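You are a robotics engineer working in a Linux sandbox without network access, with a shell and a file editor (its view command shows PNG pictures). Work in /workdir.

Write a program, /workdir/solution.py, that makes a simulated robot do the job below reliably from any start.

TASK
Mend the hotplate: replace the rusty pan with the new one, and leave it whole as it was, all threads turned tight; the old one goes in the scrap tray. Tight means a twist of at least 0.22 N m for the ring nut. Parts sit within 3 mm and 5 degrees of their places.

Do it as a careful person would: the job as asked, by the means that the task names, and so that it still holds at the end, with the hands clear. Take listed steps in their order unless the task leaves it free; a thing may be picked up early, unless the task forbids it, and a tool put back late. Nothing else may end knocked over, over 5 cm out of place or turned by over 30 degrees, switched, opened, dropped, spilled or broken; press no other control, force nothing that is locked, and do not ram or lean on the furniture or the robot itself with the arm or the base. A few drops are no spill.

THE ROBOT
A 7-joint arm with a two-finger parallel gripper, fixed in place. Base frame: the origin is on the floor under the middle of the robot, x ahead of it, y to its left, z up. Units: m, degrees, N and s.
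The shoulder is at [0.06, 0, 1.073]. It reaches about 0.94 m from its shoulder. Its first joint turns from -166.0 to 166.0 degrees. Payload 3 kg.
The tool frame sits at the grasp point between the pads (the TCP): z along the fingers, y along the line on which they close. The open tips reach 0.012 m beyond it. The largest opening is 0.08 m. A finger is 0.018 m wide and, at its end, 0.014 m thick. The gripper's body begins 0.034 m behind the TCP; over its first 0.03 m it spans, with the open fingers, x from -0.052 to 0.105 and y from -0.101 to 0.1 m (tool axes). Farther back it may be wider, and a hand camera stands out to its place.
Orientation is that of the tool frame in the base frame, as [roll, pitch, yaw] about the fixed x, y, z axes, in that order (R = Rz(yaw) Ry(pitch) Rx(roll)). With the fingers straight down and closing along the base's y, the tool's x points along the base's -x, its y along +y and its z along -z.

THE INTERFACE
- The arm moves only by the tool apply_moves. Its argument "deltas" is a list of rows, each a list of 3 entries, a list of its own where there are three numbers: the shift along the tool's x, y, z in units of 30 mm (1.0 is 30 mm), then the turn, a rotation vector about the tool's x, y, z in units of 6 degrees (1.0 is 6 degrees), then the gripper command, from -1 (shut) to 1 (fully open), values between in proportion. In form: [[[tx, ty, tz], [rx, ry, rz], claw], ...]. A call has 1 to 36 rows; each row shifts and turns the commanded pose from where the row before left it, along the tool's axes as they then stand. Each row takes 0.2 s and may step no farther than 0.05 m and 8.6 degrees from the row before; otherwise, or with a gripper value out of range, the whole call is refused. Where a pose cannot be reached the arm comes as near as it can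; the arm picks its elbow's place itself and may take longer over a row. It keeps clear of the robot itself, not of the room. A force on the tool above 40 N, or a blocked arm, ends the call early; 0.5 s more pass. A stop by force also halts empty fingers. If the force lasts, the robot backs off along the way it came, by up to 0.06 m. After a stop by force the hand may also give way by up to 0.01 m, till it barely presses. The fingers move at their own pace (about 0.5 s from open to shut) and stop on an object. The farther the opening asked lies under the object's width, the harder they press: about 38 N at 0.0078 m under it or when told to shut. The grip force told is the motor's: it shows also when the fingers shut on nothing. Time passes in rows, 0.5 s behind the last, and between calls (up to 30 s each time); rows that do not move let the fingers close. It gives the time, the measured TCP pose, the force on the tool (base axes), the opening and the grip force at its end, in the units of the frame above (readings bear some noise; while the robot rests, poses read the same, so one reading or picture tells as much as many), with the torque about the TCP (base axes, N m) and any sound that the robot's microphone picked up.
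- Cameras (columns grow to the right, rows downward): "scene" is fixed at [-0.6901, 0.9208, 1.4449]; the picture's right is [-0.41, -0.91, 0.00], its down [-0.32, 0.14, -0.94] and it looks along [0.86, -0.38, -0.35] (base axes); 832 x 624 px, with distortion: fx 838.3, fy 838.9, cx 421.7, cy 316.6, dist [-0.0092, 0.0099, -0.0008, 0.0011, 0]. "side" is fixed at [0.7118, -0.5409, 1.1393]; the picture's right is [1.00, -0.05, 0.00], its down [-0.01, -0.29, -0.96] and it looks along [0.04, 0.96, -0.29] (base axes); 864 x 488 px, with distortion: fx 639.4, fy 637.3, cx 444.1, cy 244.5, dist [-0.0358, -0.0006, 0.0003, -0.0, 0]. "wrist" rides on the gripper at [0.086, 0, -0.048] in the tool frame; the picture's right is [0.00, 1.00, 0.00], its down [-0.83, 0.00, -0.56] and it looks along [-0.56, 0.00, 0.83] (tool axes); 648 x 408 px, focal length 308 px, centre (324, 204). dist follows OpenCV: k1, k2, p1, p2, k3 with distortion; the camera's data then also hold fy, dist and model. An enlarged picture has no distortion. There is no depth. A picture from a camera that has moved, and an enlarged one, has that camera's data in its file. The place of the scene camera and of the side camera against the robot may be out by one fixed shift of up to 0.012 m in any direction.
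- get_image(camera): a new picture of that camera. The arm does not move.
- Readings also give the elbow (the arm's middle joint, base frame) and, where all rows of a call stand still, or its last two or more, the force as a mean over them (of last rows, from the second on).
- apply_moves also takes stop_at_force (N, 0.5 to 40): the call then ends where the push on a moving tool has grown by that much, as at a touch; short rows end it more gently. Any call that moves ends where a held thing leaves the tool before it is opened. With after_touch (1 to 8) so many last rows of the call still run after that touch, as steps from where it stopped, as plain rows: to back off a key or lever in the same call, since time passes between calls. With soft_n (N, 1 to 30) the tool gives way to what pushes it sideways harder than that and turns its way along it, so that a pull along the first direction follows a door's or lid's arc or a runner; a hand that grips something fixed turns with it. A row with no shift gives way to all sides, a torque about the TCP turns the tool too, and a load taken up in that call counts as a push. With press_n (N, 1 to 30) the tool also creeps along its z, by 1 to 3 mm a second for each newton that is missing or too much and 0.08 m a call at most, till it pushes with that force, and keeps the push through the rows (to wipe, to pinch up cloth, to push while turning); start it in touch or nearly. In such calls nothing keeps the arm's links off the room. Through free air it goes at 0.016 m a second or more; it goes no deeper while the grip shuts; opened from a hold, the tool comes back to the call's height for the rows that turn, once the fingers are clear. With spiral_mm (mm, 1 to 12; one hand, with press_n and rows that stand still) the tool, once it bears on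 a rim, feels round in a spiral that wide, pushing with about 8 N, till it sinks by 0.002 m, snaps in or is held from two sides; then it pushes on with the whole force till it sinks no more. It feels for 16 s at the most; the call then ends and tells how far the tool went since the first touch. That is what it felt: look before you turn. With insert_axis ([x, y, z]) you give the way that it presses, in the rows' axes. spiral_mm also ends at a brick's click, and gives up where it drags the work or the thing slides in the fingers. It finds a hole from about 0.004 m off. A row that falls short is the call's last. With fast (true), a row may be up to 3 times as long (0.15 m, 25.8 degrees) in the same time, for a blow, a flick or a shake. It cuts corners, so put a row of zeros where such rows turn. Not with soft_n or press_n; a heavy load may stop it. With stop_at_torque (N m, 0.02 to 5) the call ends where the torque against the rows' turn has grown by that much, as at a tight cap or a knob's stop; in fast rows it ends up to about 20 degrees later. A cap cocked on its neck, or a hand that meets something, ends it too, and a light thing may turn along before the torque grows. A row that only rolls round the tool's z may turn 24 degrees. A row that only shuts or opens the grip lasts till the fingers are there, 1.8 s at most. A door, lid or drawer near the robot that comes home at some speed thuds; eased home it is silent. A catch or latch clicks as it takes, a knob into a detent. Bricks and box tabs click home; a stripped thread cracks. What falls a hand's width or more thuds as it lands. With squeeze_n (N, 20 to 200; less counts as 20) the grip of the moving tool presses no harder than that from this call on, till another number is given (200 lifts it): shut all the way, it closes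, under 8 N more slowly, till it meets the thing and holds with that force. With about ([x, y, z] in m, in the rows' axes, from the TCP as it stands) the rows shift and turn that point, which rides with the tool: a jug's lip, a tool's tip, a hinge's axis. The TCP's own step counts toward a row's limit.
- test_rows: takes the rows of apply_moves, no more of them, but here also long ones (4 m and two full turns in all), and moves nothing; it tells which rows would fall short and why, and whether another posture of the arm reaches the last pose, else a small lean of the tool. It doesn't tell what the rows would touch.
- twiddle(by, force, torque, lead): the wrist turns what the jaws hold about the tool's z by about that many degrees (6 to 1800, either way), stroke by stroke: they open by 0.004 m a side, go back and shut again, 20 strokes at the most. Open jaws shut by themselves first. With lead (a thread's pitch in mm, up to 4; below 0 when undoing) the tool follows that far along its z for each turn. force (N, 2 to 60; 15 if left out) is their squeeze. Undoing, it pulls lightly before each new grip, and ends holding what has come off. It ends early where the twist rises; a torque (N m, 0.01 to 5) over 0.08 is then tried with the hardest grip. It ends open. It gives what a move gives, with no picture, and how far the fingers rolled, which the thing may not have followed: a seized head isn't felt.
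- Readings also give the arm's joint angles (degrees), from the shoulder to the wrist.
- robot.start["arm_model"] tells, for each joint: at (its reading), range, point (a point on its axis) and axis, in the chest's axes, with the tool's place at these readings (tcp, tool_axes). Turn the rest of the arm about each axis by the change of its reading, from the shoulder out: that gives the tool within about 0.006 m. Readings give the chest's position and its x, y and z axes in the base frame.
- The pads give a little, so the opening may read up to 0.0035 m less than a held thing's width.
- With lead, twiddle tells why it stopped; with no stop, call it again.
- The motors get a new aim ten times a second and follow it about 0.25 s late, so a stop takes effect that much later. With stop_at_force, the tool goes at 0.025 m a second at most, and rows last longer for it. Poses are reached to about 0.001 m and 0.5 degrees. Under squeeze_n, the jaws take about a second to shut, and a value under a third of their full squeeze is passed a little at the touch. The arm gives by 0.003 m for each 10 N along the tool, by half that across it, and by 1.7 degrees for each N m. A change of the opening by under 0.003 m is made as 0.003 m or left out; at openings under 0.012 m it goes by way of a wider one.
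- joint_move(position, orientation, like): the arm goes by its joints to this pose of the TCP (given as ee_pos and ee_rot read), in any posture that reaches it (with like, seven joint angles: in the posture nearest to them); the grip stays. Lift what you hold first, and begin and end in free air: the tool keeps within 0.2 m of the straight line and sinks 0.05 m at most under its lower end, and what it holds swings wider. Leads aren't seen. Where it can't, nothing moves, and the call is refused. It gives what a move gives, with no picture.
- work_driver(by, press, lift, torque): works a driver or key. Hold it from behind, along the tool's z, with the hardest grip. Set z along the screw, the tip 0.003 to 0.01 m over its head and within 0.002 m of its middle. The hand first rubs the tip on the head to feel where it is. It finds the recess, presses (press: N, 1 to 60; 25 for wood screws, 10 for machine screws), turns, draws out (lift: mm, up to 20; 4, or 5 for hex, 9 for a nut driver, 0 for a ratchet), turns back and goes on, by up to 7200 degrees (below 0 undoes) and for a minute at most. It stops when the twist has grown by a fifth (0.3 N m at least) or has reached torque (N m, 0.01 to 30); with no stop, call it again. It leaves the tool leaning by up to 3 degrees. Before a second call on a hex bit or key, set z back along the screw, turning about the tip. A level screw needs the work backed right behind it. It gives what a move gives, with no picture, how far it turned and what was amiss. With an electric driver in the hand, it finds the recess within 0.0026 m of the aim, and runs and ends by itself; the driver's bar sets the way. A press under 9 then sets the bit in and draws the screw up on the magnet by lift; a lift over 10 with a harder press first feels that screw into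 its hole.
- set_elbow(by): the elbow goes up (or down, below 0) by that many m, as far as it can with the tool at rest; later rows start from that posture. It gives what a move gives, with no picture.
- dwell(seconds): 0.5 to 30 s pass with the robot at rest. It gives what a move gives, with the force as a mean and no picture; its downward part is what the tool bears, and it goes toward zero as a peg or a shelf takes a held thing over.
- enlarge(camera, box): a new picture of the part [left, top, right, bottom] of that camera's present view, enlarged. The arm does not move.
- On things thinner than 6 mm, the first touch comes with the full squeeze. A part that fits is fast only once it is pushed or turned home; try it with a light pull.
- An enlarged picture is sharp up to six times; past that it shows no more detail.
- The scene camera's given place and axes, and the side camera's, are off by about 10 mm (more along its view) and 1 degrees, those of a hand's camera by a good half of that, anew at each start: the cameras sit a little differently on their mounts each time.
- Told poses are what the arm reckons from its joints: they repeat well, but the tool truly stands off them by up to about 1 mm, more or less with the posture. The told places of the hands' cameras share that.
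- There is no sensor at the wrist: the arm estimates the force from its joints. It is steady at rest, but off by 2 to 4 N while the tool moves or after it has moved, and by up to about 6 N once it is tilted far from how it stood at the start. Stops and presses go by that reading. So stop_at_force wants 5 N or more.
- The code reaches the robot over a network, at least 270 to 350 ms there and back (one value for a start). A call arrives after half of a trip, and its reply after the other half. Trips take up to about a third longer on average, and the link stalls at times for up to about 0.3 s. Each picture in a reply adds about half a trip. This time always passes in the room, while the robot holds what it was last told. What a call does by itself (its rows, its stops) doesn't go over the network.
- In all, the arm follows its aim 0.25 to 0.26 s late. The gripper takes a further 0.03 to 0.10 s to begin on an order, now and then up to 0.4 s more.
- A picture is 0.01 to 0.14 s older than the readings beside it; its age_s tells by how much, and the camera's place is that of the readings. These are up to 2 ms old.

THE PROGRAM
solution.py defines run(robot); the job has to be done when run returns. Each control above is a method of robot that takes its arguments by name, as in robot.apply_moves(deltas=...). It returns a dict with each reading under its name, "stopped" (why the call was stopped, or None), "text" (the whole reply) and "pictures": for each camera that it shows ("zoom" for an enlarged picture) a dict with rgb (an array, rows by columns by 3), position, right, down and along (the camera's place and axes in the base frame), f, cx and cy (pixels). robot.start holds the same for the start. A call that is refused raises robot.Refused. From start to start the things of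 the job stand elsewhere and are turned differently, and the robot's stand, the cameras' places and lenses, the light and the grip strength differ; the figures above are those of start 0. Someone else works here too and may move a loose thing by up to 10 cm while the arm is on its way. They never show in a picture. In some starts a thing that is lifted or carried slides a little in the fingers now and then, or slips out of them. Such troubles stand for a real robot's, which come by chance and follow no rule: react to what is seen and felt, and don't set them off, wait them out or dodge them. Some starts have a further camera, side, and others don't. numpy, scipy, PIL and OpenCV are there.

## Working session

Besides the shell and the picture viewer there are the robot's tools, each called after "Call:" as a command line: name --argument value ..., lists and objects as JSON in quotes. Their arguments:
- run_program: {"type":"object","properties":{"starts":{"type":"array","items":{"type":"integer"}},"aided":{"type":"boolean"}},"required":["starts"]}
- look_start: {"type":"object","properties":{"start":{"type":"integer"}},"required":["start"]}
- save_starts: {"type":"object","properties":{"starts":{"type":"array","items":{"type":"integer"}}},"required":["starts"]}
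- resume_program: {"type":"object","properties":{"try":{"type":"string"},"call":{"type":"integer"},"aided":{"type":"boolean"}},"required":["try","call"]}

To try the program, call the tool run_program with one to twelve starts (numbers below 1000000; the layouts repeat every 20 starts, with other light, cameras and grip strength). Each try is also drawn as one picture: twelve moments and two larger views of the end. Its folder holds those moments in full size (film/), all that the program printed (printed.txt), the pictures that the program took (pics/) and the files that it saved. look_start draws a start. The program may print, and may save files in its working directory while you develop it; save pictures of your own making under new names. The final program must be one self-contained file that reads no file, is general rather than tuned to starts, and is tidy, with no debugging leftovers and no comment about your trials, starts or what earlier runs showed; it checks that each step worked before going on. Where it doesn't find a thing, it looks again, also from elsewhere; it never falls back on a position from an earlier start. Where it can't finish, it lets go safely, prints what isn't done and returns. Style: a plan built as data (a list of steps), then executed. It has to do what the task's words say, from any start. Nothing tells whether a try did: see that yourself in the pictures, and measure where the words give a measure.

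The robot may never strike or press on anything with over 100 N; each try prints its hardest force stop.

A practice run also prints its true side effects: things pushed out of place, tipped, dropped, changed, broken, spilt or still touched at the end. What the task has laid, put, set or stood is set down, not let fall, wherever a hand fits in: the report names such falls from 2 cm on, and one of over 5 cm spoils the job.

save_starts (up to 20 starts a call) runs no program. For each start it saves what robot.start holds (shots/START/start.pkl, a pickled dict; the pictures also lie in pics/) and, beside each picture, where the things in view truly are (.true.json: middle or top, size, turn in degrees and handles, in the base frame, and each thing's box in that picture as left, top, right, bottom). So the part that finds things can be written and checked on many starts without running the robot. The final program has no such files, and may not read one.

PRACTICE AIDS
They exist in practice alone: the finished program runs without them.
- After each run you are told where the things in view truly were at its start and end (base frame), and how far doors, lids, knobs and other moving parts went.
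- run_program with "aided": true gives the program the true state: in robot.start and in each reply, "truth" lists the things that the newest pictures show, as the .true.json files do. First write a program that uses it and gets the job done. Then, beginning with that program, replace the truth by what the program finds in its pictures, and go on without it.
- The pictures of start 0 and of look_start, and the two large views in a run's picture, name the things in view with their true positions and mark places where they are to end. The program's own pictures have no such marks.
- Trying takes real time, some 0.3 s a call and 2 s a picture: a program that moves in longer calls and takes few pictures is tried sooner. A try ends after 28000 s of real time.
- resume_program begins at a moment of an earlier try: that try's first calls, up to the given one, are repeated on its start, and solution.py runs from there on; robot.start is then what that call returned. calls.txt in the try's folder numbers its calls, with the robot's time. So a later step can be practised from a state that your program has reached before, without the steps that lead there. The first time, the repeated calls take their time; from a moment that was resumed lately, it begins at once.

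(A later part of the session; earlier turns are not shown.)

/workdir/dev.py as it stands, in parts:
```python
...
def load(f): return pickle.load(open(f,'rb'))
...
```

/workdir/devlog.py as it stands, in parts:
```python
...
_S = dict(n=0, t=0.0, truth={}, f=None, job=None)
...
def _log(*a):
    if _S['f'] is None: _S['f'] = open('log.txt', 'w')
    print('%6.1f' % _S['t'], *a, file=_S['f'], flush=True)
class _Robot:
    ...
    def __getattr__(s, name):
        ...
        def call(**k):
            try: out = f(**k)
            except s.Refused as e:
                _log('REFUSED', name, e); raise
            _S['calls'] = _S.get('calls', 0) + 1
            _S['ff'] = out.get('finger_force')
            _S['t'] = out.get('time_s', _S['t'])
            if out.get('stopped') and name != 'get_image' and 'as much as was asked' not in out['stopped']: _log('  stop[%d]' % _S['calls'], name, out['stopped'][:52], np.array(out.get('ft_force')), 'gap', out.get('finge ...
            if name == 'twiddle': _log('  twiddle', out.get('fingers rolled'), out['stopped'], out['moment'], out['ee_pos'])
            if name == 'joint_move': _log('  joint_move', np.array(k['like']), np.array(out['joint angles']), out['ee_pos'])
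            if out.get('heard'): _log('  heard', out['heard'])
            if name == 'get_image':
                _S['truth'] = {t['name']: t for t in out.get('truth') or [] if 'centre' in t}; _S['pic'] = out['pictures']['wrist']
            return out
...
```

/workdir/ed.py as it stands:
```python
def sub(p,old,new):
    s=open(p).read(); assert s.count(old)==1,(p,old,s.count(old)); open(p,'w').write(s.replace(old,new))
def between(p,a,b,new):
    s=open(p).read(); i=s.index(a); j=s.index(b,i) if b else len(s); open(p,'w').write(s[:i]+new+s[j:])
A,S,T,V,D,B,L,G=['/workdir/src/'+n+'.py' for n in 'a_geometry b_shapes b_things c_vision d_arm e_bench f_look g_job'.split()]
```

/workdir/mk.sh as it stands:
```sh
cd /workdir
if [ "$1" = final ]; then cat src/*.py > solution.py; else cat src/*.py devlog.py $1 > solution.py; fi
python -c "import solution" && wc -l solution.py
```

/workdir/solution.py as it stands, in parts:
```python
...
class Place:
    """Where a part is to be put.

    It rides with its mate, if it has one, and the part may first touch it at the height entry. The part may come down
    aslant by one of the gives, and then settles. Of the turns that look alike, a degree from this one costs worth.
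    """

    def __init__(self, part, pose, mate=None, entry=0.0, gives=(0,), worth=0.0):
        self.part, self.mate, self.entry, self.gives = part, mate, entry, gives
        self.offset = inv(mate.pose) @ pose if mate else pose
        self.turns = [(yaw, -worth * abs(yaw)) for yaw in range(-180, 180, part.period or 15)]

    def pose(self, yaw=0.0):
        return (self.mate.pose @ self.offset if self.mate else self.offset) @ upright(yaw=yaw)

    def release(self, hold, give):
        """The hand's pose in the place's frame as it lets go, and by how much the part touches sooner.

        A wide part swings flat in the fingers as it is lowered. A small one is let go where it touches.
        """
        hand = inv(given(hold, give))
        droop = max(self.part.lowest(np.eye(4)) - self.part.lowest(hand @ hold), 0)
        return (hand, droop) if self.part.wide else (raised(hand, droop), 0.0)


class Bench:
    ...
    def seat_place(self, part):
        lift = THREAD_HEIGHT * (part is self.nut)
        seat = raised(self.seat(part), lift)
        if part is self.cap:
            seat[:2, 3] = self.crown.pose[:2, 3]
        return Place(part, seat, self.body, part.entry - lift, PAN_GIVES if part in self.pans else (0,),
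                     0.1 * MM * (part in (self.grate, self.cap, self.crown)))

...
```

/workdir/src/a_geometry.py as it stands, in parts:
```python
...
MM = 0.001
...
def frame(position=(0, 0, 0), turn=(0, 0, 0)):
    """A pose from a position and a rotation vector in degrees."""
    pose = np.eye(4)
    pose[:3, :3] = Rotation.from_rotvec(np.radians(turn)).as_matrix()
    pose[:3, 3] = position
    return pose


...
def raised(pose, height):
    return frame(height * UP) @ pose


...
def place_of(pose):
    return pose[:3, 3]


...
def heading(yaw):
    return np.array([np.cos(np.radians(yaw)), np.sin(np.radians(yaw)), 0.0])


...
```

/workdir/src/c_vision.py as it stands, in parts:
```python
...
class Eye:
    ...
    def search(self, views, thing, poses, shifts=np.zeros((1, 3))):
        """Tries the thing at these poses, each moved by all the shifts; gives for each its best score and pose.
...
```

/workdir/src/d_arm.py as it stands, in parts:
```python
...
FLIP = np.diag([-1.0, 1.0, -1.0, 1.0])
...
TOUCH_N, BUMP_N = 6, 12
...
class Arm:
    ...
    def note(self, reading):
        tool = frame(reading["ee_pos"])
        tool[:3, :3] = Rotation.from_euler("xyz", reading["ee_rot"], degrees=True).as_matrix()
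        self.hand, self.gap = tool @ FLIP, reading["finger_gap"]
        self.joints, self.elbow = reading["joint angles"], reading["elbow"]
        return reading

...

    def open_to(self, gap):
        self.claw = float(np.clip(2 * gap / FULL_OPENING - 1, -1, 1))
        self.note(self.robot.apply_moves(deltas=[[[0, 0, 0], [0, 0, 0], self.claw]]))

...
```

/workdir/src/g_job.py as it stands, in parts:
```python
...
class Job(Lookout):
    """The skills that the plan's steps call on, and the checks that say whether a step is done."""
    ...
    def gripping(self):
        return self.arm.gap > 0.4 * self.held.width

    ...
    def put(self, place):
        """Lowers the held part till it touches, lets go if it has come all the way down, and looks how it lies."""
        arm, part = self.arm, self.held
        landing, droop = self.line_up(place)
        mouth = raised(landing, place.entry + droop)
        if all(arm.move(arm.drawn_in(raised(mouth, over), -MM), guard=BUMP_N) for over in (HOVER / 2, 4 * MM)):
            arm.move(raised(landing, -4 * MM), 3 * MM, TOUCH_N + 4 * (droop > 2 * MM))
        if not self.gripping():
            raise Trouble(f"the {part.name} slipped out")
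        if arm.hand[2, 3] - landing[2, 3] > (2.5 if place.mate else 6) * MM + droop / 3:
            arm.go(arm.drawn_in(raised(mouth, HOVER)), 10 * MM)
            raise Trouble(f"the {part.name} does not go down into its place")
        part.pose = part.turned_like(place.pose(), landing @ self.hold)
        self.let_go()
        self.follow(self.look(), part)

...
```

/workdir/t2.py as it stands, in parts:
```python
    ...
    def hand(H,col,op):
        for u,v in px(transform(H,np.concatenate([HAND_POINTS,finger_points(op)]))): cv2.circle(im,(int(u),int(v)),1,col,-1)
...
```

```bash
cd /workdir; export OMP_NUM_THREADS=1 OPENBLAS_NUM_THREADS=1; cat > t43.py <<'EOF'
from dev import *
import re,collections
np.set_printoptions(precision=2,suppress=True)
rows=collections.defaultdict(list)
for run in sorted(glob.glob('/workdir/runs/0[567]*_start*')):
    try: lines=open(run+'/log.txt').read().splitlines()
    except: continue
    if not any('survey' in l for l in lines) or any('DROPPED' in l for l in lines): continue
    fresh=False
    for i,l in enumerate(lines):
        if 'taken gap' in l: fresh=True; gap=float(re.search(r'gap ([\d.]+)',l)[1])
        m=re.search(r'v(\d+) held (.*?) None score ([\d.]+).*tilt ([\d.]+) ERR \[(.*?)\] changed \[(.*?)\] ([\d.]+)',l)
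        if m and fresh:
            fresh=False
            d=load('%s/v%03d.pkl'%(run,int(m[1]))); R=d['hand'][:3,:3]
            e=R.T@np.array(m[5].split(),float); c=np.array(m[6].split(),float)
            if R[2,2]>0.99 or 'pan' in m[2]: rows[m[2]].append([*e,*c,gap,float(m[7])])
for k,v in rows.items():
    v=np.array(v); post=v[:,:3]; ch=v[:,3:6]; pri=post-ch
    print(k,len(v),'post mean',post.mean(0),'sd',post.std(0),'| prior mean',pri.mean(0),'sd',pri.std(0),'| change mean',ch.mean(0),'sd',ch.std(0),'max',abs(ch).max(0), 'slope',np.array([np.polyfit(ch[:,j],post[:,j],1)[0] for j in range(3)]),'turn',np.percentile(v[:,7],[50,90,100]))
    print('   big:',[tuple(np.round(x,1).tolist()) for x in v[np.abs(ch).max(1)>1.6][:8,:7]])
EOF
python t43.py
```

```text
pot grate 47 post mean [-0.11  0.13  0.05] sd [0.39 0.42 0.49] | prior mean [0.45 0.09 0.63] sd [1.61 0.43 1.04] | change mean [-0.57  0.04 -0.58] sd [1.53 0.07 1.  ] max [5.6 0.2 4.2] slope [-0.02 -0.5   0.09] turn [0.3  1.66 4.7 ]
   big: [(-0.2, -0.6, 0.2, -5.2, 0.1, -3.7, 7.9), (-0.4, 0.5, -0.4, -5.0, 0.0, -4.2, 7.8), (0.7, 0.3, 0.6, -5.6, 0.1, -3.8, 7.9), (-0.3, 0.4, -0.8, -4.8, 0.0, -2.2, 7.8), (0.0, 0.2, -0.5, -3.5, 0.1, -1.9, 7.8)]
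burner cap 47 post mean [ 0.4   0.04 -0.38] sd [0.49 0.37 0.54] | prior mean [ 0.04  0.01 -0.34] sd [0.6  0.39 0.57] | change mean [ 0.37  0.02 -0.04] sd [0.52 0.09 0.48] max [1.4 0.2 1. ] slope [ 0.27 -0.6   0.42] turn [0.4 0.6 0.8]
   big: []
flame crown 46 post mean [-0.24  0.15  0.47] sd [0.44 0.51 0.41] | prior mean [-0.17  0.13  0.32] sd [0.58 0.51 0.7 ] | change mean [-0.07  0.02  0.16] sd [0.41 0.07 0.62] max [1.3 0.3 2.9] slope [0.1  0.07 0.08] turn [0.3 0.5 1.1]
   big: [(0.4, 0.3, -0.3, -0.1, -0.0, -2.9, 51.8)]
ring nut 46 post mean [ 0.27  0.08 -0.26] sd [0.64 0.39 0.6 ] | prior mean [0.01 0.08 0.72] sd [1.05 0.38 1.33] | change mean [ 0.26  0.   -0.98] sd [1.14 0.08 1.42] max [2.8 0.2 5.4] slope [0.23 0.92 0.15] turn [0.45 1.3  2.6 ]
   big: [(0.2, 0.3, 1.3, 0.4, 0.0, 1.8, 36.5), (0.2, 0.2, -0.2, -2.7, 0.1, -4.8, 36.3), (-0.2, 0.2, 0.4, -2.1, 0.1, -0.8, 36.4), (-0.0, 0.3, -0.8, 0.7, 0.0, -1.8, 37.5), (0.7, 0.5, -0.9, 1.8, 0.1, -0.1, 37.5), (0.2, 0.1, -0.2, 1.8, -0.1, -0.8, 36.4), (0.3, -0.1, 0.2, 0.2, -0.0, -4.8, 36.3), (1.1, -0.2, -0.6, 0.5, 0.1, -4.8, 36.5)]
rusty pan 24 post mean [ 0.2  -0.01 -0.15] sd [0.45 0.54 0.56] | prior mean [-0.61  1.27 -1.26] sd [0.51 0.48 0.61] | change mean [ 0.81 -1.28  1.1 ] sd [0.34 0.21 0.51] max [1.2 1.7 1.7] slope [0.25 1.26 0.38] turn [2.6  3.38 5.6 ]
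   big: [(-0.2, 0.2, 0.7, 0.3, -1.2, 1.7, 2.2), (0.5, -0.3, -0.1, 1.1, -1.7, 0.6, 3.4)]
new pan 24 post mean [-0.08  0.08  0.32] sd [0.4  0.43 0.5 ] | prior mean [ 0.44 -0.67 -0.54] sd [1.06 1.11 1.79] | change mean [-0.53  0.75  0.86] sd [1.03 1.03 1.9 ] max [2.  3.4 7.9] slope [0.04 0.01 0.09] turn [3.35 4.99 6.6 ]
   big: [(-0.1, -0.0, 0.6, 0.4, 1.4, 1.8, 3.5), (0.2, 0.1, 0.7, -2.0, 1.2, 1.8, 2.8), (-0.3, 0.4, 0.4, -1.2, 1.1, 1.7, 2.9), (-0.5, -0.6, 0.1, -1.1, 1.2, 1.9, 3.5), (0.2, 0.2, 1.1, -2.0, 1.1, 0.8, 2.6), (0.6, -0.0, -0.1, -1.8, 0.2, -0.4, 2.9), (-0.7, 0.1, -0.3, -1.6, 3.4, -7.9, 2.9)]
```

```bash
cd /workdir; cp -r src old/src_071; python - <<'EOF'
from ed import *
sub(D,'''    def open_to(self, gap):''','''    def feel_in(self):
        """Feels round under a light downward push, till the load sinks into the hole whose rim it is on."""
        down = -(self.hand @ FLIP)[2, :3]
        self.note(self.robot.apply_moves(deltas=[[[0, 0, 0], [0, 0, 0], self.claw]] * 2,
                                         press_n=TOUCH_N + 2, spiral_mm=3, insert_axis=list(down)))
        self.aim = self.hand

    def open_to(self, gap):''')
sub(G,'''        mouth = raised(landing, place.entry + droop)
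''','''        mouth = raised(landing, place.entry + droop)
        low_enough = landing[2, 3] + (2.5 if place.mate else 6) * MM + droop / 3
''')
sub(G,'''TOUCH_N + 4 * (droop > 2 * MM))
''','''TOUCH_N + 4 * (droop > 2 * MM))
            if place.mate is self.bench.body and self.gripping() and arm.hand[2, 3] > low_enough:
                arm.feel_in()
''')
sub(G,'''        if arm.hand[2, 3] - landing[2, 3] > (2.5 if place.mate else 6) * MM + droop / 3:''','''        if arm.hand[2, 3] > low_enough:''')
sub('devlog.py','''            if name == 'joint_move':''','''            if k.get('spiral_mm'): _log('  spiral', out['stopped'], np.array(out['ft_force']), 'off', (np.array(out['ee_pos']) - place_of(_S['landing'])) / MM, out['text'][-300:] if _S.setdefault('sp', []).append(1) or len(_S['sp']) < 2 else '')
            if name == 'joint_move':''')
EOF
cat > offs.py <<'EOF'

# deliberate misalignment, practice only
_line_up = Job.line_up
_seen = collections.Counter()
def _off_line_up(self, place):
    landing, droop = _line_up(self, place)
    if place.mate is self.bench.body:
        _seen[self.held] += 1
        if _seen[self.held] == 1:
            rng = np.random.default_rng(int(abs(landing[0, 3]) * 1e6))
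            off = rng.uniform(2.2, 3.2) * MM * heading(rng.uniform(0, 360))
            _log('  OFFSET', self.held.name, off / MM)
            landing = frame(off) @ landing
    return landing, droop
Job.line_up = _off_line_up
EOF
./mk.sh offs.py; sed -n '/def put/,/def let_go/p' src/g_job.py
```

```text
1754 solution.py
    def put(self, place):
        """Lowers the held part till it touches, lets go if it has come all the way down, and looks how it lies."""
        arm, part = self.arm, self.held
        landing, droop = self.line_up(place)
        mouth = raised(landing, place.entry + droop)
        low_enough = landing[2, 3] + (2.5 if place.mate else 6) * MM + droop / 3
        if all(arm.move(arm.drawn_in(raised(mouth, over), -MM), guard=BUMP_N) for over in (HOVER / 2, 4 * MM)):
            arm.move(raised(landing, -4 * MM), 3 * MM, TOUCH_N + 4 * (droop > 2 * MM))
            if place.mate is self.bench.body and self.gripping() and arm.hand[2, 3] > low_enough:
                arm.feel_in()
        if not self.gripping():
            raise Trouble(f"the {part.name} slipped out")
        if arm.hand[2, 3] > low_enough:
            arm.go(arm.drawn_in(raised(mouth, HOVER)), 10 * MM)
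            raise Trouble(f"the {part.name} does not go down into its place")
        part.pose = part.turned_like(place.pose(), landing @ self.hold)
        self.let_go()
        self.follow(self.look(), part)

    def let_go(self):
```

Call:
run_program --starts '[373,374,375,376]' --aided true

```text
start 373: the program ran to its end; ended at 986 s after 397 calls; force stops 0; side effects: none; picture: runs/072_start373/film.png
truly, at the start (base frame, m): hotplate middle [0.625, 0.426, 0.793], turned -43.0 degrees; new pan middle [0.72, 0.198, 0.756], turned 140.0 degrees; flame crown middle [0.626, 0.426, 0.839], turned -43.0 degrees; burner cap middle [0.626, 0.426, 0.85], turned -43.0 degrees; pot grate middle [0.626, 0.426, 0.844], turned -43.0 degrees; ring nut middle [0.626, 0.426, 0.821], turned -43.0 degrees; rusty pan middle [0.626, 0.426, 0.819], turned -43.0 degrees; scrap tray top [0.438, 0.519, 0.751], turned -43.0 degrees; scrap tray middle [0.438, 0.519, 0.759], turned -43.0 degrees; maple pastry board middle [0.606, 0.377, 0.741], turned -43.0 degrees
truly, at the end (base frame, m): hotplate middle [0.624, 0.424, 0.793], turned -43.0 degrees; new pan middle [0.625, 0.425, 0.819], turned -150.0 degrees; flame crown middle [0.625, 0.426, 0.839], turned -50.0 degrees; burner cap middle [0.625, 0.427, 0.85], turned -40.0 degrees; pot grate middle [0.625, 0.425, 0.844], turned -43.0 degrees; ring nut middle [0.625, 0.425, 0.821], turned -21.0 degrees; rusty pan middle [0.437, 0.519, 0.76], turned -3.0 degrees; scrap tray top [0.438, 0.519, 0.751], turned -43.0 degrees
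The hotplate is mended.

start 374: the program ran to its end; ended at 933 s after 399 calls; force stops 0; side effects: none; picture: runs/072_start374/film.png
truly, at the start (base frame, m): hotplate middle [0.73, 0.377, 0.793], turned -52.0 degrees; new pan middle [0.862, 0.22, 0.756], turned 58.0 degrees; flame crown middle [0.731, 0.378, 0.839], turned -52.0 degrees; burner cap middle [0.731, 0.378, 0.85], turned -52.0 degrees; pot grate middle [0.731, 0.378, 0.844], turned -52.0 degrees; ring nut middle [0.731, 0.378, 0.821], turned -52.0 degrees; rusty pan middle [0.731, 0.378, 0.819], turned -52.0 degrees; scrap tray top [0.551, 0.498, 0.751], turned -47.0 degrees; scrap tray middle [0.551, 0.498, 0.759], turned -47.0 degrees
truly, at the end (base frame, m): hotplate middle [0.729, 0.377, 0.793], turned -52.0 degrees; new pan middle [0.731, 0.377, 0.819], turned 106.0 degrees; flame crown middle [0.73, 0.377, 0.839], turned -51.0 degrees; burner cap middle [0.731, 0.377, 0.85], turned -52.0 degrees; pot grate middle [0.729, 0.377, 0.844], turned -52.0 degrees; ring nut middle [0.73, 0.378, 0.821], turned 149.0 degrees; rusty pan middle [0.55, 0.498, 0.76], turned 0.0 degrees; scrap tray top [0.551, 0.498, 0.751], turned -47.0 degrees
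Trouble: the new pan is not where it should be.
The hotplate is mended.

start 375: the program ran to its end; ended at 914 s after 396 calls; force stops 0; side effects: none; picture: runs/072_start375/film.png
truly, at the start (base frame, m): hotplate middle [0.584, 0.411, 0.793], turned -44.0 degrees; new pan middle [0.68, 0.24, 0.756], turned -44.0 degrees; flame crown middle [0.585, 0.412, 0.839], turned -44.0 degrees; burner cap middle [0.585, 0.412, 0.85], turned -44.0 degrees; pot grate middle [0.585, 0.412, 0.844], turned -44.0 degrees; ring nut middle [0.585, 0.412, 0.821], turned -44.0 degrees; rusty pan middle [0.585, 0.412, 0.819], turned -44.0 degrees; scrap tray top [0.376, 0.523, 0.751], turned -44.0 degrees; maple pastry board middle [0.542, 0.378, 0.741], turned -44.0 degrees
truly, at the end (base frame, m): hotplate middle [0.583, 0.411, 0.793], turned -44.0 degrees; new pan middle [0.585, 0.413, 0.819], turned -19.0 degrees; flame crown middle [0.583, 0.413, 0.839], turned -44.0 degrees; burner cap middle [0.582, 0.413, 0.85], turned -44.0 degrees; pot grate middle [0.583, 0.413, 0.844], turned -44.0 degrees; ring nut middle [0.584, 0.412, 0.821], turned -82.0 degrees; rusty pan middle [0.375, 0.523, 0.76], turned 0.0 degrees; scrap tray top [0.376, 0.523, 0.751], turned -44.0 degrees
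The hotplate is mended.

start 376: the program ran to its end; ended at 941 s after 395 calls; force stops 0; side effects: none; picture: runs/072_start376/film.png
truly, at the start (base frame, m): hotplate middle [0.66, 0.322, 0.793], turned -43.0 degrees; new pan middle [0.782, 0.133, 0.756], turned -57.0 degrees; flame crown middle [0.661, 0.322, 0.839], turned -43.0 degrees; burner cap middle [0.661, 0.322, 0.85], turned -43.0 degrees; pot grate middle [0.661, 0.322, 0.844], turned -43.0 degrees; ring nut middle [0.661, 0.322, 0.821], turned -43.0 degrees; rusty pan middle [0.661, 0.322, 0.819], turned -43.0 degrees; scrap tray top [0.472, 0.428, 0.751], turned -46.0 degrees; scrap tray middle [0.472, 0.428, 0.759], turned -46.0 degrees
truly, at the end (base frame, m): hotplate middle [0.66, 0.322, 0.793], turned -42.0 degrees; new pan middle [0.661, 0.322, 0.819], turned -15.0 degrees; flame crown middle [0.66, 0.323, 0.839], turned -43.0 degrees; burner cap middle [0.659, 0.324, 0.85], turned -42.0 degrees; pot grate middle [0.659, 0.323, 0.844], turned -42.0 degrees; ring nut middle [0.66, 0.323, 0.821], turned -19.0 degrees; rusty pan middle [0.471, 0.427, 0.76], turned 8.0 degrees; scrap tray top [0.472, 0.428, 0.751], turned -46.0 degrees
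The hotplate is mended.
```

```bash
cd /workdir; for s in 373 374 375 376; do echo == $s; grep -A4 OFFSET runs/072_start$s/log.txt | grep -v "follow hotplate\|glance\|^--\|slanted" | sed 's/  */ /g' | cut -c1-330; done; python odd.py 072_start374
```

```text
== 373
 591.6 OFFSET new pan [-1.9 -2.2 0. ]
 617.8 spiral None [-4.1 2.9 6.5] off [-1.1 -2.7 -1. ] .0, 8.7, 70.0, 27.4, 69.6, -32.1]
elbow: [0.3478, 0.109, 1.1821]
joints allow a turn about the tool's z of: [160.0, -200.0]
the tool went since the first touch: [0.0005, -0.0003, -0.0012]
 658.3 OFFSET ring nut [ 0.7 -2.6 0. ]
 669.2 stop[289] apply_moves stopped in row 2: it sank and bears again, or is hel [-0.7 -0.4 1.1] gap 0.0365
 669.2 spiral stopped in row 2: it sank and bears again, or is held from two sides; the commanded pose is now the measured one [-0.7 -0.4 1.1] off [ 0.1 -0. -0.7] 
 669.2 let go, off [ 0.1 -0. -0.7]
 836.2 OFFSET flame crown [-0.6 2.2 0. ]
 845.7 stop[333] apply_moves stopped in row 2: it sank and bears again, or is hel [-1.1 -2.8 0.7] gap 0.0536
 845.7 spiral stopped in row 2: it sank and bears again, or is held from two sides; the commanded pose is now the measured one [-1.1 -2.8 0.7] off [-0.3 0.4 0.1] 
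 845.7 let go, off [-0.3 0.4 0.1]
 890.1 OFFSET burner cap [-1.1 2.5 0. ]
 914.2 spiral None [ 0.2 -1.3 5.2] off [ 0.8 1.2 -0. ] 
 914.2 let go, off [ 0.8 1.2 -0. ]
 920.7 v58 follow burner cap score 0.97 shown 0.88 at [625.2 426.5 849.2] tilt 0.0 ERR [ 0.2 -0.5 -0.8]
 960.2 OFFSET pot grate [2.1 1. 0. ]
 966.8 let go, off [1.1 0.9 2.4]
 972.4 v62 follow pot grate score 0.94 shown 0.95 at [625. 424.7 843.5] tilt 0.0 ERR [-0. -0.3 -0.5]
== 374
 558.5 OFFSET new pan [1.8 1.3 0. ]
 584.0 spiral None [-4.5 10. 9. ] off [ 0.7 -1.5 -1.1] 9.4, 59.4, 8.3, 63.0, -13.6]
elbow: [0.3781, 0.0463, 1.1341]
joints allow a turn about the tool's z of: [140.0, -210.0]
the tool went since the first touch: [-0.0019, -0.0025, -0.001]
 624.4 OFFSET ring nut [-0.1 -3.1 0. ]
 636.8 stop[293] apply_moves stopped in row 2: it sank and bears again, or is hel [ 4. -0.5 1.7] gap 0.0364
 636.8 spiral stopped in row 2: it sank and bears again, or is held from two sides; the commanded pose is now the measured one [ 4. -0.5 1.7] off [ 0.5 0.3 -0.7] 
 636.8 let go, off [ 0.5 0.3 -0.7]
 807.1 OFFSET flame crown [-2.3 -1.1 0. ]
 813.8 let go, off [-1. -0.8 -0. ]
 819.3 v58 follow flame crown score 0.92 shown 0.91 at [728.2 376.8 838.1] tilt 0.0 ERR [-0.8 -0.2 -0.9]
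 852.0 OFFSET burner cap [2.8 0.2 0. ]
 858.3 let go, off [ 2.5 -0.5 -0.4]
 864.0 v62 follow burner cap score 0.95 shown 0.85 at [730.1 376.5 848.8] tilt 0.0 ERR [-0.9 -0.5 -1.2]
 900.8 OFFSET pot grate [2.3 1. 0. ]
 914.3 stop[389] apply_moves stopped in row 2: it sank and bears again, or is hel [ 3.9 2.7 -1.6] gap 0.008
 914.3 spiral stopped in row 2: it sank and bears again, or is held from two sides; the commanded pose is now the measured one [ 3.9 2.7 -1.6] off [-0.6 -1.1 0. ] 
 914.3 let go, off [-0.6 -1.1 0. ]
== 375
 563.2 OFFSET new pan [2.3 0.5 0. ]
 571.7 let go, off [1.6 0.7 0.3]
 577.0 v44 follow new pan score 0.82 shown 0.90 at [585.7 412.5 819.6] tilt 0.0 ERR [ 0.7 -0.5 0.6]
 610.0 OFFSET ring nut [1. 2. 0.]
 619.3 stop[289] apply_moves stopped in row 2: it sank and bears again, or is hel [1. 0. 1.6] gap 0.0364
 619.3 spiral stopped in row 2: it sank and bears again, or is held from two sides; the commanded pose is now the measured one [1. 0. 1.6] off [-0.3 0.2 -0.3] of: [140.0, -250.0]
the tool went since the first touch: [-0.0008, -0.001, -0.021]
chest position: [0.0003, 0.0001, 1.0731]
 793.5 OFFSET flame crown [-1.5 2.6 0. ]
 802.4 stop[335] apply_moves stopped in row 2: it sank and bears again, or is hel [ 2.1 -0.4 1.9] gap 0.0537
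 802.4 spiral stopped in row 2: it sank and bears again, or is held from two sides; the commanded pose is now the measured one [ 2.1 -0.4 1.9] off [-1. 0.4 0. ] 
 802.4 let go, off [-1. 0.4 0. ]
 839.9 OFFSET burner cap [-2.2 1.3 0. ]
 845.9 let go, off [-0.7 0.7 0.2]
 851.3 v59 follow burner cap score 0.96 shown 1.00 at [583.2 414. 850.6] tilt 0.0 ERR [1.2 1. 0.6]
 889.5 OFFSET pot grate [-0.2 2.2 0. ]
 895.6 let go, off [-0.2 0.9 2. ]
 900.9 v63 follow pot grate score 0.93 shown 0.95 at [584. 413.4 845.1] tilt 0.0 ERR [1. 0.4 1.1]
== 376
 577.5 OFFSET new pan [-0.6 2.2 0. ]
 603.5 spiral None [-3.2 2.2 7.1] off [ 0.7 -0.8 -1.3] , 57.5, 17.3, 68.5, 15.8, 73.5, -36.7]
elbow: [0.366, 0.0491, 1.176]
joints allow a turn about the tool's z of: [170.0, -190.0]
the tool went since the first touch: [0.0002, -0.0021, -0.0013]
 641.6 OFFSET ring nut [-2.7 0.9 0. ]
 651.8 stop[290] apply_moves stopped in row 2: it sank and bears again, or is hel [ 0.9 -1.7 0.5] gap 0.0365
 651.8 spiral stopped in row 2: it sank and bears again, or is held from two sides; the commanded pose is now the measured one [ 0.9 -1.7 0.5] off [-0.1 0.4 -0.4] 
 651.8 let go, off [-0.1 0.4 -0.4]
 818.0 OFFSET flame crown [ 1.1 -2. 0. ]
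 826.8 stop[334] apply_moves stopped in row 2: it sank and bears again, or is hel [ 0.2 0.4 -0.5] gap 0.0535
 826.8 spiral stopped in row 2: it sank and bears again, or is held from two sides; the commanded pose is now the measured one [ 0.2 0.4 -0.5] off [-0. -1.3 0.1] 
 826.8 let go, off [-0. -1.3 0.1]
 866.0 OFFSET burner cap [-0.7 3. 0. ]
 872.3 let go, off [-0.8 2.8 0. ]
 878.2 v58 follow burner cap score 0.95 shown 0.88 at [659.2 324.1 849.7] tilt 0.0 ERR [ 0.2 0.1 -0.3]
 915.4 OFFSET pot grate [-2.3 -0.2 0. ]
 922.4 let go, off [-1.3 -0.1 -0.3]
 927.9 v62 follow pot grate score 0.94 shown 0.93 at [658.9 322.6 844.1] tilt 0.0 ERR [-0.1 -0.4 0.1]
== 072_start374
 502.2 slanted 0.17 at [846.8 207.2 751.1] tilt 0.3 ERR [-11.2 71.2 -4.9]
 502.2 v39 LOSE new pan
 502.2 TROUBLE in follow the new pan is not where it should be
 636.8 stop[293] apply_moves stopped in row 2: it sank and bears again, or is hel [ 4. -0.5 1.7] gap 0.0364
 914.3 stop[389] apply_moves stopped in row 2: it sank and bears again, or is hel [ 3.9 2.7 -1.6] gap 0.008
```

```bash
cd /workdir; python - <<'EOF'
from ed import *
sub(B,'''    It rides with its mate, if it has one, and the part may first touch it at the height entry. The part may come down
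    aslant by one of the gives, and then settles. Of the turns that look alike, a degree from this one costs worth.
    """

    def __init__(self, part, pose, mate=None, entry=0.0, gives=(0,), worth=0.0):
        self.part, self.mate, self.entry, self.gives = part, mate, entry, gives
''','''    It rides with its mate, if it has one, and the part may first touch it at the height entry. The part may come down
    aslant by one of the gives, and then settles. Of the turns that look alike, a degree from this one costs worth.
    A firm place does not shift when the part is felt into it.
    """

    def __init__(self, part, pose, mate=None, entry=0.0, gives=(0,), worth=0.0, firm=False):
        self.part, self.mate, self.entry, self.gives, self.firm = part, mate, entry, gives, firm
''')
sub(B,'''                     0.1 * MM * (part in (self.grate, self.cap, self.crown)))''','''                     worth=0.1 * MM * (part in (self.grate, self.cap, self.crown)), firm=part is not self.cap)''')
sub(G,'''            if place.mate is self.bench.body and self.gripping() and''','''            if place.firm and self.gripping() and''')
EOF
./mk.sh final; cp solution.py old/solution_073.py
```

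```text
1654 solution.py
```

Call:
run_program --starts '[1000,1001,1002,1003,1004,1005,1006,1007,1008,1009,1010,1011]'

```text
start 1000: the program ran to its end; ended at 1010 s after 416 calls; force stops 0; side effects: none; picture: runs/073_start1000/film.png
truly, at the start (base frame, m): hotplate middle [0.669, 0.31, 0.793], turned -49.0 degrees; new pan middle [0.817, 0.157, 0.756], turned -93.0 degrees; flame crown middle [0.67, 0.311, 0.839], turned -49.0 degrees; burner cap middle [0.67, 0.311, 0.85], turned -49.0 degrees; pot grate middle [0.67, 0.311, 0.844], turned -49.0 degrees; ring nut middle [0.67, 0.311, 0.821], turned -49.0 degrees; rusty pan middle [0.67, 0.311, 0.819], turned -49.0 degrees; scrap tray top [0.562, 0.497, 0.751], turned -48.0 degrees
truly, at the end (base frame, m): hotplate middle [0.668, 0.31, 0.793], turned -49.0 degrees; new pan middle [0.669, 0.31, 0.819], turned 162.0 degrees; flame crown middle [0.669, 0.31, 0.839], turned -50.0 degrees; burner cap middle [0.67, 0.31, 0.85], turned -59.0 degrees; pot grate middle [0.669, 0.31, 0.844], turned -49.0 degrees; ring nut middle [0.669, 0.31, 0.821], turned -25.0 degrees; rusty pan middle [0.563, 0.498, 0.76], turned 14.0 degrees; scrap tray top [0.563, 0.497, 0.751], turned -48.0 degrees
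Trouble: the arm was stopped on its way.
The hotplate is mended.

start 1001: the program ran to its end; ended at 972 s after 401 calls; force stops 0; side effects: none; picture: runs/073_start1001/film.png
truly, at the start (base frame, m): hotplate middle [0.536, 0.332, 0.793], turned -45.0 degrees; new pan middle [0.604, 0.136, 0.756], turned 141.0 degrees; flame crown middle [0.537, 0.333, 0.839], turned -45.0 degrees; burner cap middle [0.537, 0.333, 0.85], turned -45.0 degrees; pot grate middle [0.537, 0.333, 0.844], turned -45.0 degrees; ring nut middle [0.537, 0.333, 0.821], turned -45.0 degrees; rusty pan middle [0.537, 0.333, 0.819], turned -45.0 degrees; scrap tray top [0.352, 0.464, 0.751], turned -45.0 degrees; scrap tray middle [0.352, 0.464, 0.759], turned -45.0 degrees; maple pastry board middle [0.514, 0.315, 0.741], turned -45.0 degrees
truly, at the end (base frame, m): hotplate middle [0.535, 0.331, 0.793], turned -45.0 degrees; new pan middle [0.535, 0.332, 0.819], turned -149.0 degrees; flame crown middle [0.536, 0.332, 0.839], turned -46.0 degrees; burner cap middle [0.536, 0.332, 0.85], turned -45.0 degrees; pot grate middle [0.536, 0.332, 0.844], turned -46.0 degrees; ring nut middle [0.536, 0.332, 0.821], turned -20.0 degrees; rusty pan middle [0.352, 0.464, 0.76], turned -2.0 degrees; scrap tray top [0.352, 0.464, 0.751], turned -45.0 degrees
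The hotplate is mended.

start 1002: the program ran to its end; ended at 953 s after 410 calls; force stops 0; side effects: none; picture: runs/073_start1002/film.png
truly, at the start (base frame, m): hotplate middle [0.569, 0.302, 0.793], turned -43.0 degrees; new pan middle [0.706, 0.136, 0.756], turned -43.0 degrees; flame crown middle [0.57, 0.303, 0.839], turned -43.0 degrees; burner cap middle [0.57, 0.303, 0.85], turned -43.0 degrees; pot grate middle [0.57, 0.303, 0.844], turned -43.0 degrees; ring nut middle [0.57, 0.303, 0.821], turned -43.0 degrees; rusty pan middle [0.57, 0.303, 0.819], turned -43.0 degrees; scrap tray top [0.427, 0.464, 0.751], turned -46.0 degrees
truly, at the end (base frame, m): hotplate middle [0.566, 0.302, 0.793], turned -43.0 degrees; new pan middle [0.566, 0.304, 0.819], turned -27.0 degrees; flame crown middle [0.567, 0.304, 0.839], turned -43.0 degrees; burner cap middle [0.567, 0.304, 0.85], turned -39.0 degrees; pot grate middle [0.566, 0.303, 0.844], turned -43.0 degrees; ring nut middle [0.566, 0.303, 0.821], turned 162.0 degrees; rusty pan middle [0.426, 0.465, 0.76], turned 18.0 degrees; scrap tray top [0.427, 0.464, 0.751], turned -46.0 degrees
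The hotplate is mended.

start 1003: the program ran to its end; ended at 927 s after 396 calls; force stops 0; side effects: none; picture: runs/073_start1003/film.png
truly, at the start (base frame, m): hotplate middle [0.503, 0.362, 0.793], turned -52.0 degrees; new pan middle [0.675, 0.257, 0.756], turned -44.0 degrees; flame crown middle [0.504, 0.362, 0.839], turned -52.0 degrees; burner cap middle [0.504, 0.362, 0.85], turned -52.0 degrees; pot grate middle [0.504, 0.362, 0.844], turned -52.0 degrees; ring nut middle [0.504, 0.362, 0.821], turned -52.0 degrees; rusty pan middle [0.504, 0.362, 0.819], turned -52.0 degrees; scrap tray top [0.374, 0.542, 0.751], turned -44.0 degrees; maple pastry board middle [0.538, 0.396, 0.741], turned -44.0 degrees; scrap tray middle [0.374, 0.542, 0.759], turned -44.0 degrees
truly, at the end (base frame, m): hotplate middle [0.503, 0.361, 0.793], turned -51.0 degrees; new pan middle [0.503, 0.363, 0.819], turned -71.0 degrees; flame crown middle [0.504, 0.362, 0.839], turned -51.0 degrees; burner cap middle [0.504, 0.362, 0.85], turned -51.0 degrees; pot grate middle [0.505, 0.362, 0.844], turned -51.0 degrees; ring nut middle [0.504, 0.362, 0.821], turned -61.0 degrees; rusty pan middle [0.374, 0.543, 0.76], turned -1.0 degrees; scrap tray top [0.374, 0.543, 0.751], turned -44.0 degrees
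The hotplate is mended.

start 1004: the program ran to its end; ended at 948 s after 401 calls; force stops 0; side effects: none; picture: runs/073_start1004/film.png
truly, at the start (base frame, m): hotplate middle [0.631, 0.349, 0.793], turned -43.0 degrees; new pan middle [0.814, 0.232, 0.756], turned -39.0 degrees; flame crown middle [0.632, 0.349, 0.839], turned -43.0 degrees; burner cap middle [0.632, 0.349, 0.85], turned -43.0 degrees; pot grate middle [0.632, 0.349, 0.844], turned -43.0 degrees; ring nut middle [0.632, 0.349, 0.821], turned -43.0 degrees; rusty pan middle [0.632, 0.349, 0.819], turned -43.0 degrees; scrap tray top [0.439, 0.454, 0.751], turned -44.0 degrees; scrap tray middle [0.439, 0.454, 0.759], turned -44.0 degrees; maple pastry board middle [0.605, 0.309, 0.741], turned -44.0 degrees
truly, at the end (base frame, m): hotplate middle [0.631, 0.348, 0.793], turned -43.0 degrees; new pan middle [0.631, 0.349, 0.819], turned 9.0 degrees; flame crown middle [0.631, 0.349, 0.839], turned -43.0 degrees; burner cap middle [0.631, 0.349, 0.85], turned -43.0 degrees; pot grate middle [0.632, 0.349, 0.844], turned -43.0 degrees; ring nut middle [0.631, 0.349, 0.821], turned -20.0 degrees; rusty pan middle [0.439, 0.454, 0.76], turned -73.0 degrees; scrap tray top [0.44, 0.454, 0.751], turned -44.0 degrees
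The hotplate is mended.

start 1005: the program ran to its end; ended at 971 s after 420 calls; force stops 0; side effects: none; picture: runs/073_start1005/film.png
truly, at the start (base frame, m): hotplate middle [0.656, 0.342, 0.793], turned -48.0 degrees; new pan middle [0.77, 0.177, 0.756], turned 130.0 degrees; flame crown middle [0.657, 0.343, 0.839], turned -48.0 degrees; burner cap middle [0.657, 0.343, 0.85], turned -48.0 degrees; pot grate middle [0.657, 0.343, 0.844], turned -48.0 degrees; ring nut middle [0.657, 0.343, 0.821], turned -48.0 degrees; rusty pan middle [0.657, 0.343, 0.819], turned -48.0 degrees; scrap tray top [0.528, 0.527, 0.751], turned -47.0 degrees; scrap tray middle [0.528, 0.527, 0.759], turned -47.0 degrees; maple pastry board middle [0.686, 0.374, 0.741], turned -47.0 degrees
truly, at the end (base frame, m): hotplate middle [0.656, 0.342, 0.793], turned -48.0 degrees; new pan middle [0.657, 0.343, 0.819], turned -173.0 degrees; flame crown middle [0.657, 0.343, 0.839], turned -48.0 degrees; burner cap middle [0.658, 0.343, 0.85], turned -48.0 degrees; pot grate middle [0.657, 0.342, 0.844], turned -48.0 degrees; ring nut middle [0.657, 0.343, 0.821], turned -25.0 degrees; rusty pan middle [0.527, 0.528, 0.76], turned -3.0 degrees; scrap tray top [0.528, 0.527, 0.751], turned -47.0 degrees
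Trouble: the pot grate did not come up with the fingers.
The hotplate is mended.

start 1006: the program ran to its end; ended at 1078 s after 473 calls; force stops 0; side effects: none; picture: runs/073_start1006/film.png
truly, at the start (base frame, m): hotplate middle [0.591, 0.336, 0.793], turned -42.0 degrees; new pan middle [0.828, 0.26, 0.756], turned -82.0 degrees; flame crown middle [0.592, 0.337, 0.839], turned -42.0 degrees; burner cap middle [0.592, 0.337, 0.85], turned -42.0 degrees; pot grate middle [0.592, 0.337, 0.844], turned -42.0 degrees; ring nut middle [0.592, 0.337, 0.821], turned -42.0 degrees; rusty pan middle [0.592, 0.337, 0.819], turned -42.0 degrees; scrap tray top [0.462, 0.503, 0.751], turned -46.0 degrees
truly, at the end (base frame, m): hotplate middle [0.586, 0.333, 0.793], turned -42.0 degrees; new pan middle [0.587, 0.335, 0.819], turned -14.0 degrees; flame crown middle [0.588, 0.334, 0.839], turned -42.0 degrees; burner cap middle [0.587, 0.334, 0.85], turned -41.0 degrees; pot grate middle [0.587, 0.334, 0.844], turned -42.0 degrees; ring nut middle [0.587, 0.334, 0.821], turned -166.0 degrees; rusty pan middle [0.462, 0.504, 0.76], turned 19.0 degrees; scrap tray top [0.462, 0.503, 0.751], turned -46.0 degrees
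Trouble: the arm was stopped on its way.
Trouble: the ring nut did not come up with the fingers.
Trouble: the ring nut does not go down into its place.
The hotplate is mended.

start 1007: the program ran to its end; ended at 1010 s after 420 calls; force stops 0; side effects: none; picture: runs/073_start1007/film.png
truly, at the start (base frame, m): hotplate middle [0.608, 0.281, 0.793], turned -46.0 degrees; new pan middle [0.74, 0.157, 0.756], turned -46.0 degrees; flame crown middle [0.608, 0.282, 0.839], turned -46.0 degrees; burner cap middle [0.608, 0.282, 0.85], turned -46.0 degrees; pot grate middle [0.608, 0.282, 0.844], turned -46.0 degrees; ring nut middle [0.608, 0.282, 0.821], turned -46.0 degrees; rusty pan middle [0.608, 0.282, 0.819], turned -46.0 degrees
truly, at the end (base frame, m): hotplate middle [0.607, 0.281, 0.793], turned -46.0 degrees; new pan middle [0.607, 0.282, 0.819], turned -151.0 degrees; flame crown middle [0.608, 0.281, 0.839], turned -47.0 degrees; burner cap middle [0.608, 0.281, 0.85], turned -46.0 degrees; pot grate middle [0.608, 0.282, 0.844], turned -47.0 degrees; ring nut middle [0.608, 0.282, 0.821], turned -5.0 degrees; rusty pan middle [0.448, 0.451, 0.76], turned 11.0 degrees; scrap tray top [0.447, 0.451, 0.751], turned -46.0 degrees
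Trouble: the burner cap did not come up with the fingers.
The hotplate is mended.

start 1008: the program ran to its end; ended at 955 s after 409 calls; force stops 0; side effects: none; picture: runs/073_start1008/film.png
truly, at the start (base frame, m): hotplate middle [0.566, 0.281, 0.793], turned -50.0 degrees; new pan middle [0.791, 0.206, 0.756], turned 138.0 degrees; flame crown middle [0.567, 0.282, 0.839], turned -50.0 degrees; burner cap middle [0.567, 0.282, 0.85], turned -50.0 degrees; pot grate middle [0.567, 0.282, 0.844], turned -50.0 degrees; ring nut middle [0.567, 0.282, 0.821], turned -50.0 degrees; rusty pan middle [0.567, 0.282, 0.819], turned -50.0 degrees; scrap tray top [0.45, 0.469, 0.751], turned -47.0 degrees
truly, at the end (base frame, m): hotplate middle [0.566, 0.281, 0.793], turned -50.0 degrees; new pan middle [0.567, 0.283, 0.819], turned 159.0 degrees; flame crown middle [0.567, 0.282, 0.839], turned -50.0 degrees; burner cap middle [0.566, 0.282, 0.85], turned -50.0 degrees; pot grate middle [0.567, 0.283, 0.844], turned -50.0 degrees; ring nut middle [0.567, 0.282, 0.821], turned -28.0 degrees; rusty pan middle [0.45, 0.471, 0.76], turned -87.0 degrees; scrap tray top [0.45, 0.469, 0.751], turned -47.0 degrees
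The hotplate is mended.

start 1009: the program ran to its end; ended at 972 s after 419 calls; force stops 0; side effects: none; picture: runs/073_start1009/film.png
truly, at the start (base frame, m): hotplate middle [0.619, 0.46, 0.793], turned -40.0 degrees; new pan middle [0.783, 0.357, 0.756], turned -45.0 degrees; flame crown middle [0.619, 0.461, 0.839], turned -40.0 degrees; burner cap middle [0.619, 0.461, 0.85], turned -40.0 degrees; pot grate middle [0.619, 0.461, 0.844], turned -40.0 degrees; ring nut middle [0.619, 0.461, 0.821], turned -40.0 degrees; rusty pan middle [0.619, 0.461, 0.819], turned -40.0 degrees; scrap tray top [0.484, 0.645, 0.751], turned -45.0 degrees
truly, at the end (base frame, m): hotplate middle [0.617, 0.46, 0.793], turned -39.0 degrees; new pan middle [0.617, 0.462, 0.819], turned -8.0 degrees; flame crown middle [0.618, 0.461, 0.839], turned -39.0 degrees; burner cap middle [0.619, 0.461, 0.85], turned -39.0 degrees; pot grate middle [0.618, 0.461, 0.844], turned -40.0 degrees; ring nut middle [0.618, 0.461, 0.821], turned -20.0 degrees; rusty pan middle [0.485, 0.645, 0.76], turned -2.0 degrees; scrap tray top [0.484, 0.645, 0.751], turned -45.0 degrees
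Trouble: the ring nut did not come up with the fingers.
The hotplate is mended.

start 1010: the program ran to its end; ended at 990 s after 418 calls; force stops 0; side effects: none; picture: runs/073_start1010/film.png
truly, at the start (base frame, m): hotplate middle [0.626, 0.375, 0.793], turned -39.0 degrees; new pan middle [0.792, 0.269, 0.756], turned -44.0 degrees; flame crown middle [0.627, 0.376, 0.839], turned -39.0 degrees; burner cap middle [0.627, 0.376, 0.85], turned -39.0 degrees; pot grate middle [0.627, 0.376, 0.844], turned -39.0 degrees; ring nut middle [0.627, 0.376, 0.821], turned -39.0 degrees; rusty pan middle [0.627, 0.376, 0.819], turned -39.0 degrees; scrap tray top [0.491, 0.554, 0.751], turned -44.0 degrees
truly, at the end (base frame, m): hotplate middle [0.626, 0.375, 0.793], turned -39.0 degrees; new pan middle [0.627, 0.376, 0.819], turned -13.0 degrees; flame crown middle [0.627, 0.376, 0.839], turned -40.0 degrees; burner cap middle [0.627, 0.376, 0.85], turned -30.0 degrees; pot grate middle [0.627, 0.376, 0.844], turned -39.0 degrees; ring nut middle [0.627, 0.376, 0.821], turned -17.0 degrees; rusty pan middle [0.491, 0.555, 0.76], turned 15.0 degrees; scrap tray top [0.491, 0.554, 0.751], turned -44.0 degrees
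Trouble: the arm was stopped on its way.
The hotplate is mended.

start 1011: the program ran to its end; ended at 936 s after 409 calls; force stops 0; side effects: none; picture: runs/073_start1011/film.png
truly, at the start (base frame, m): hotplate middle [0.535, 0.393, 0.793], turned -49.0 degrees; new pan middle [0.673, 0.226, 0.756], turned 108.0 degrees; flame crown middle [0.536, 0.394, 0.839], turned -49.0 degrees; burner cap middle [0.536, 0.394, 0.85], turned -49.0 degrees; pot grate middle [0.536, 0.394, 0.844], turned -49.0 degrees; ring nut middle [0.536, 0.394, 0.821], turned -49.0 degrees; rusty pan middle [0.536, 0.394, 0.819], turned -49.0 degrees; scrap tray top [0.417, 0.573, 0.751], turned -48.0 degrees
truly, at the end (base frame, m): hotplate middle [0.535, 0.393, 0.793], turned -49.0 degrees; new pan middle [0.536, 0.394, 0.819], turned 157.0 degrees; flame crown middle [0.536, 0.392, 0.839], turned -49.0 degrees; burner cap middle [0.536, 0.392, 0.85], turned -49.0 degrees; pot grate middle [0.536, 0.393, 0.844], turned -49.0 degrees; ring nut middle [0.536, 0.393, 0.821], turned -25.0 degrees; rusty pan middle [0.416, 0.573, 0.76], turned -6.0 degrees; scrap tray top [0.417, 0.573, 0.751], turned -48.0 degrees
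The hotplate is mended.
```

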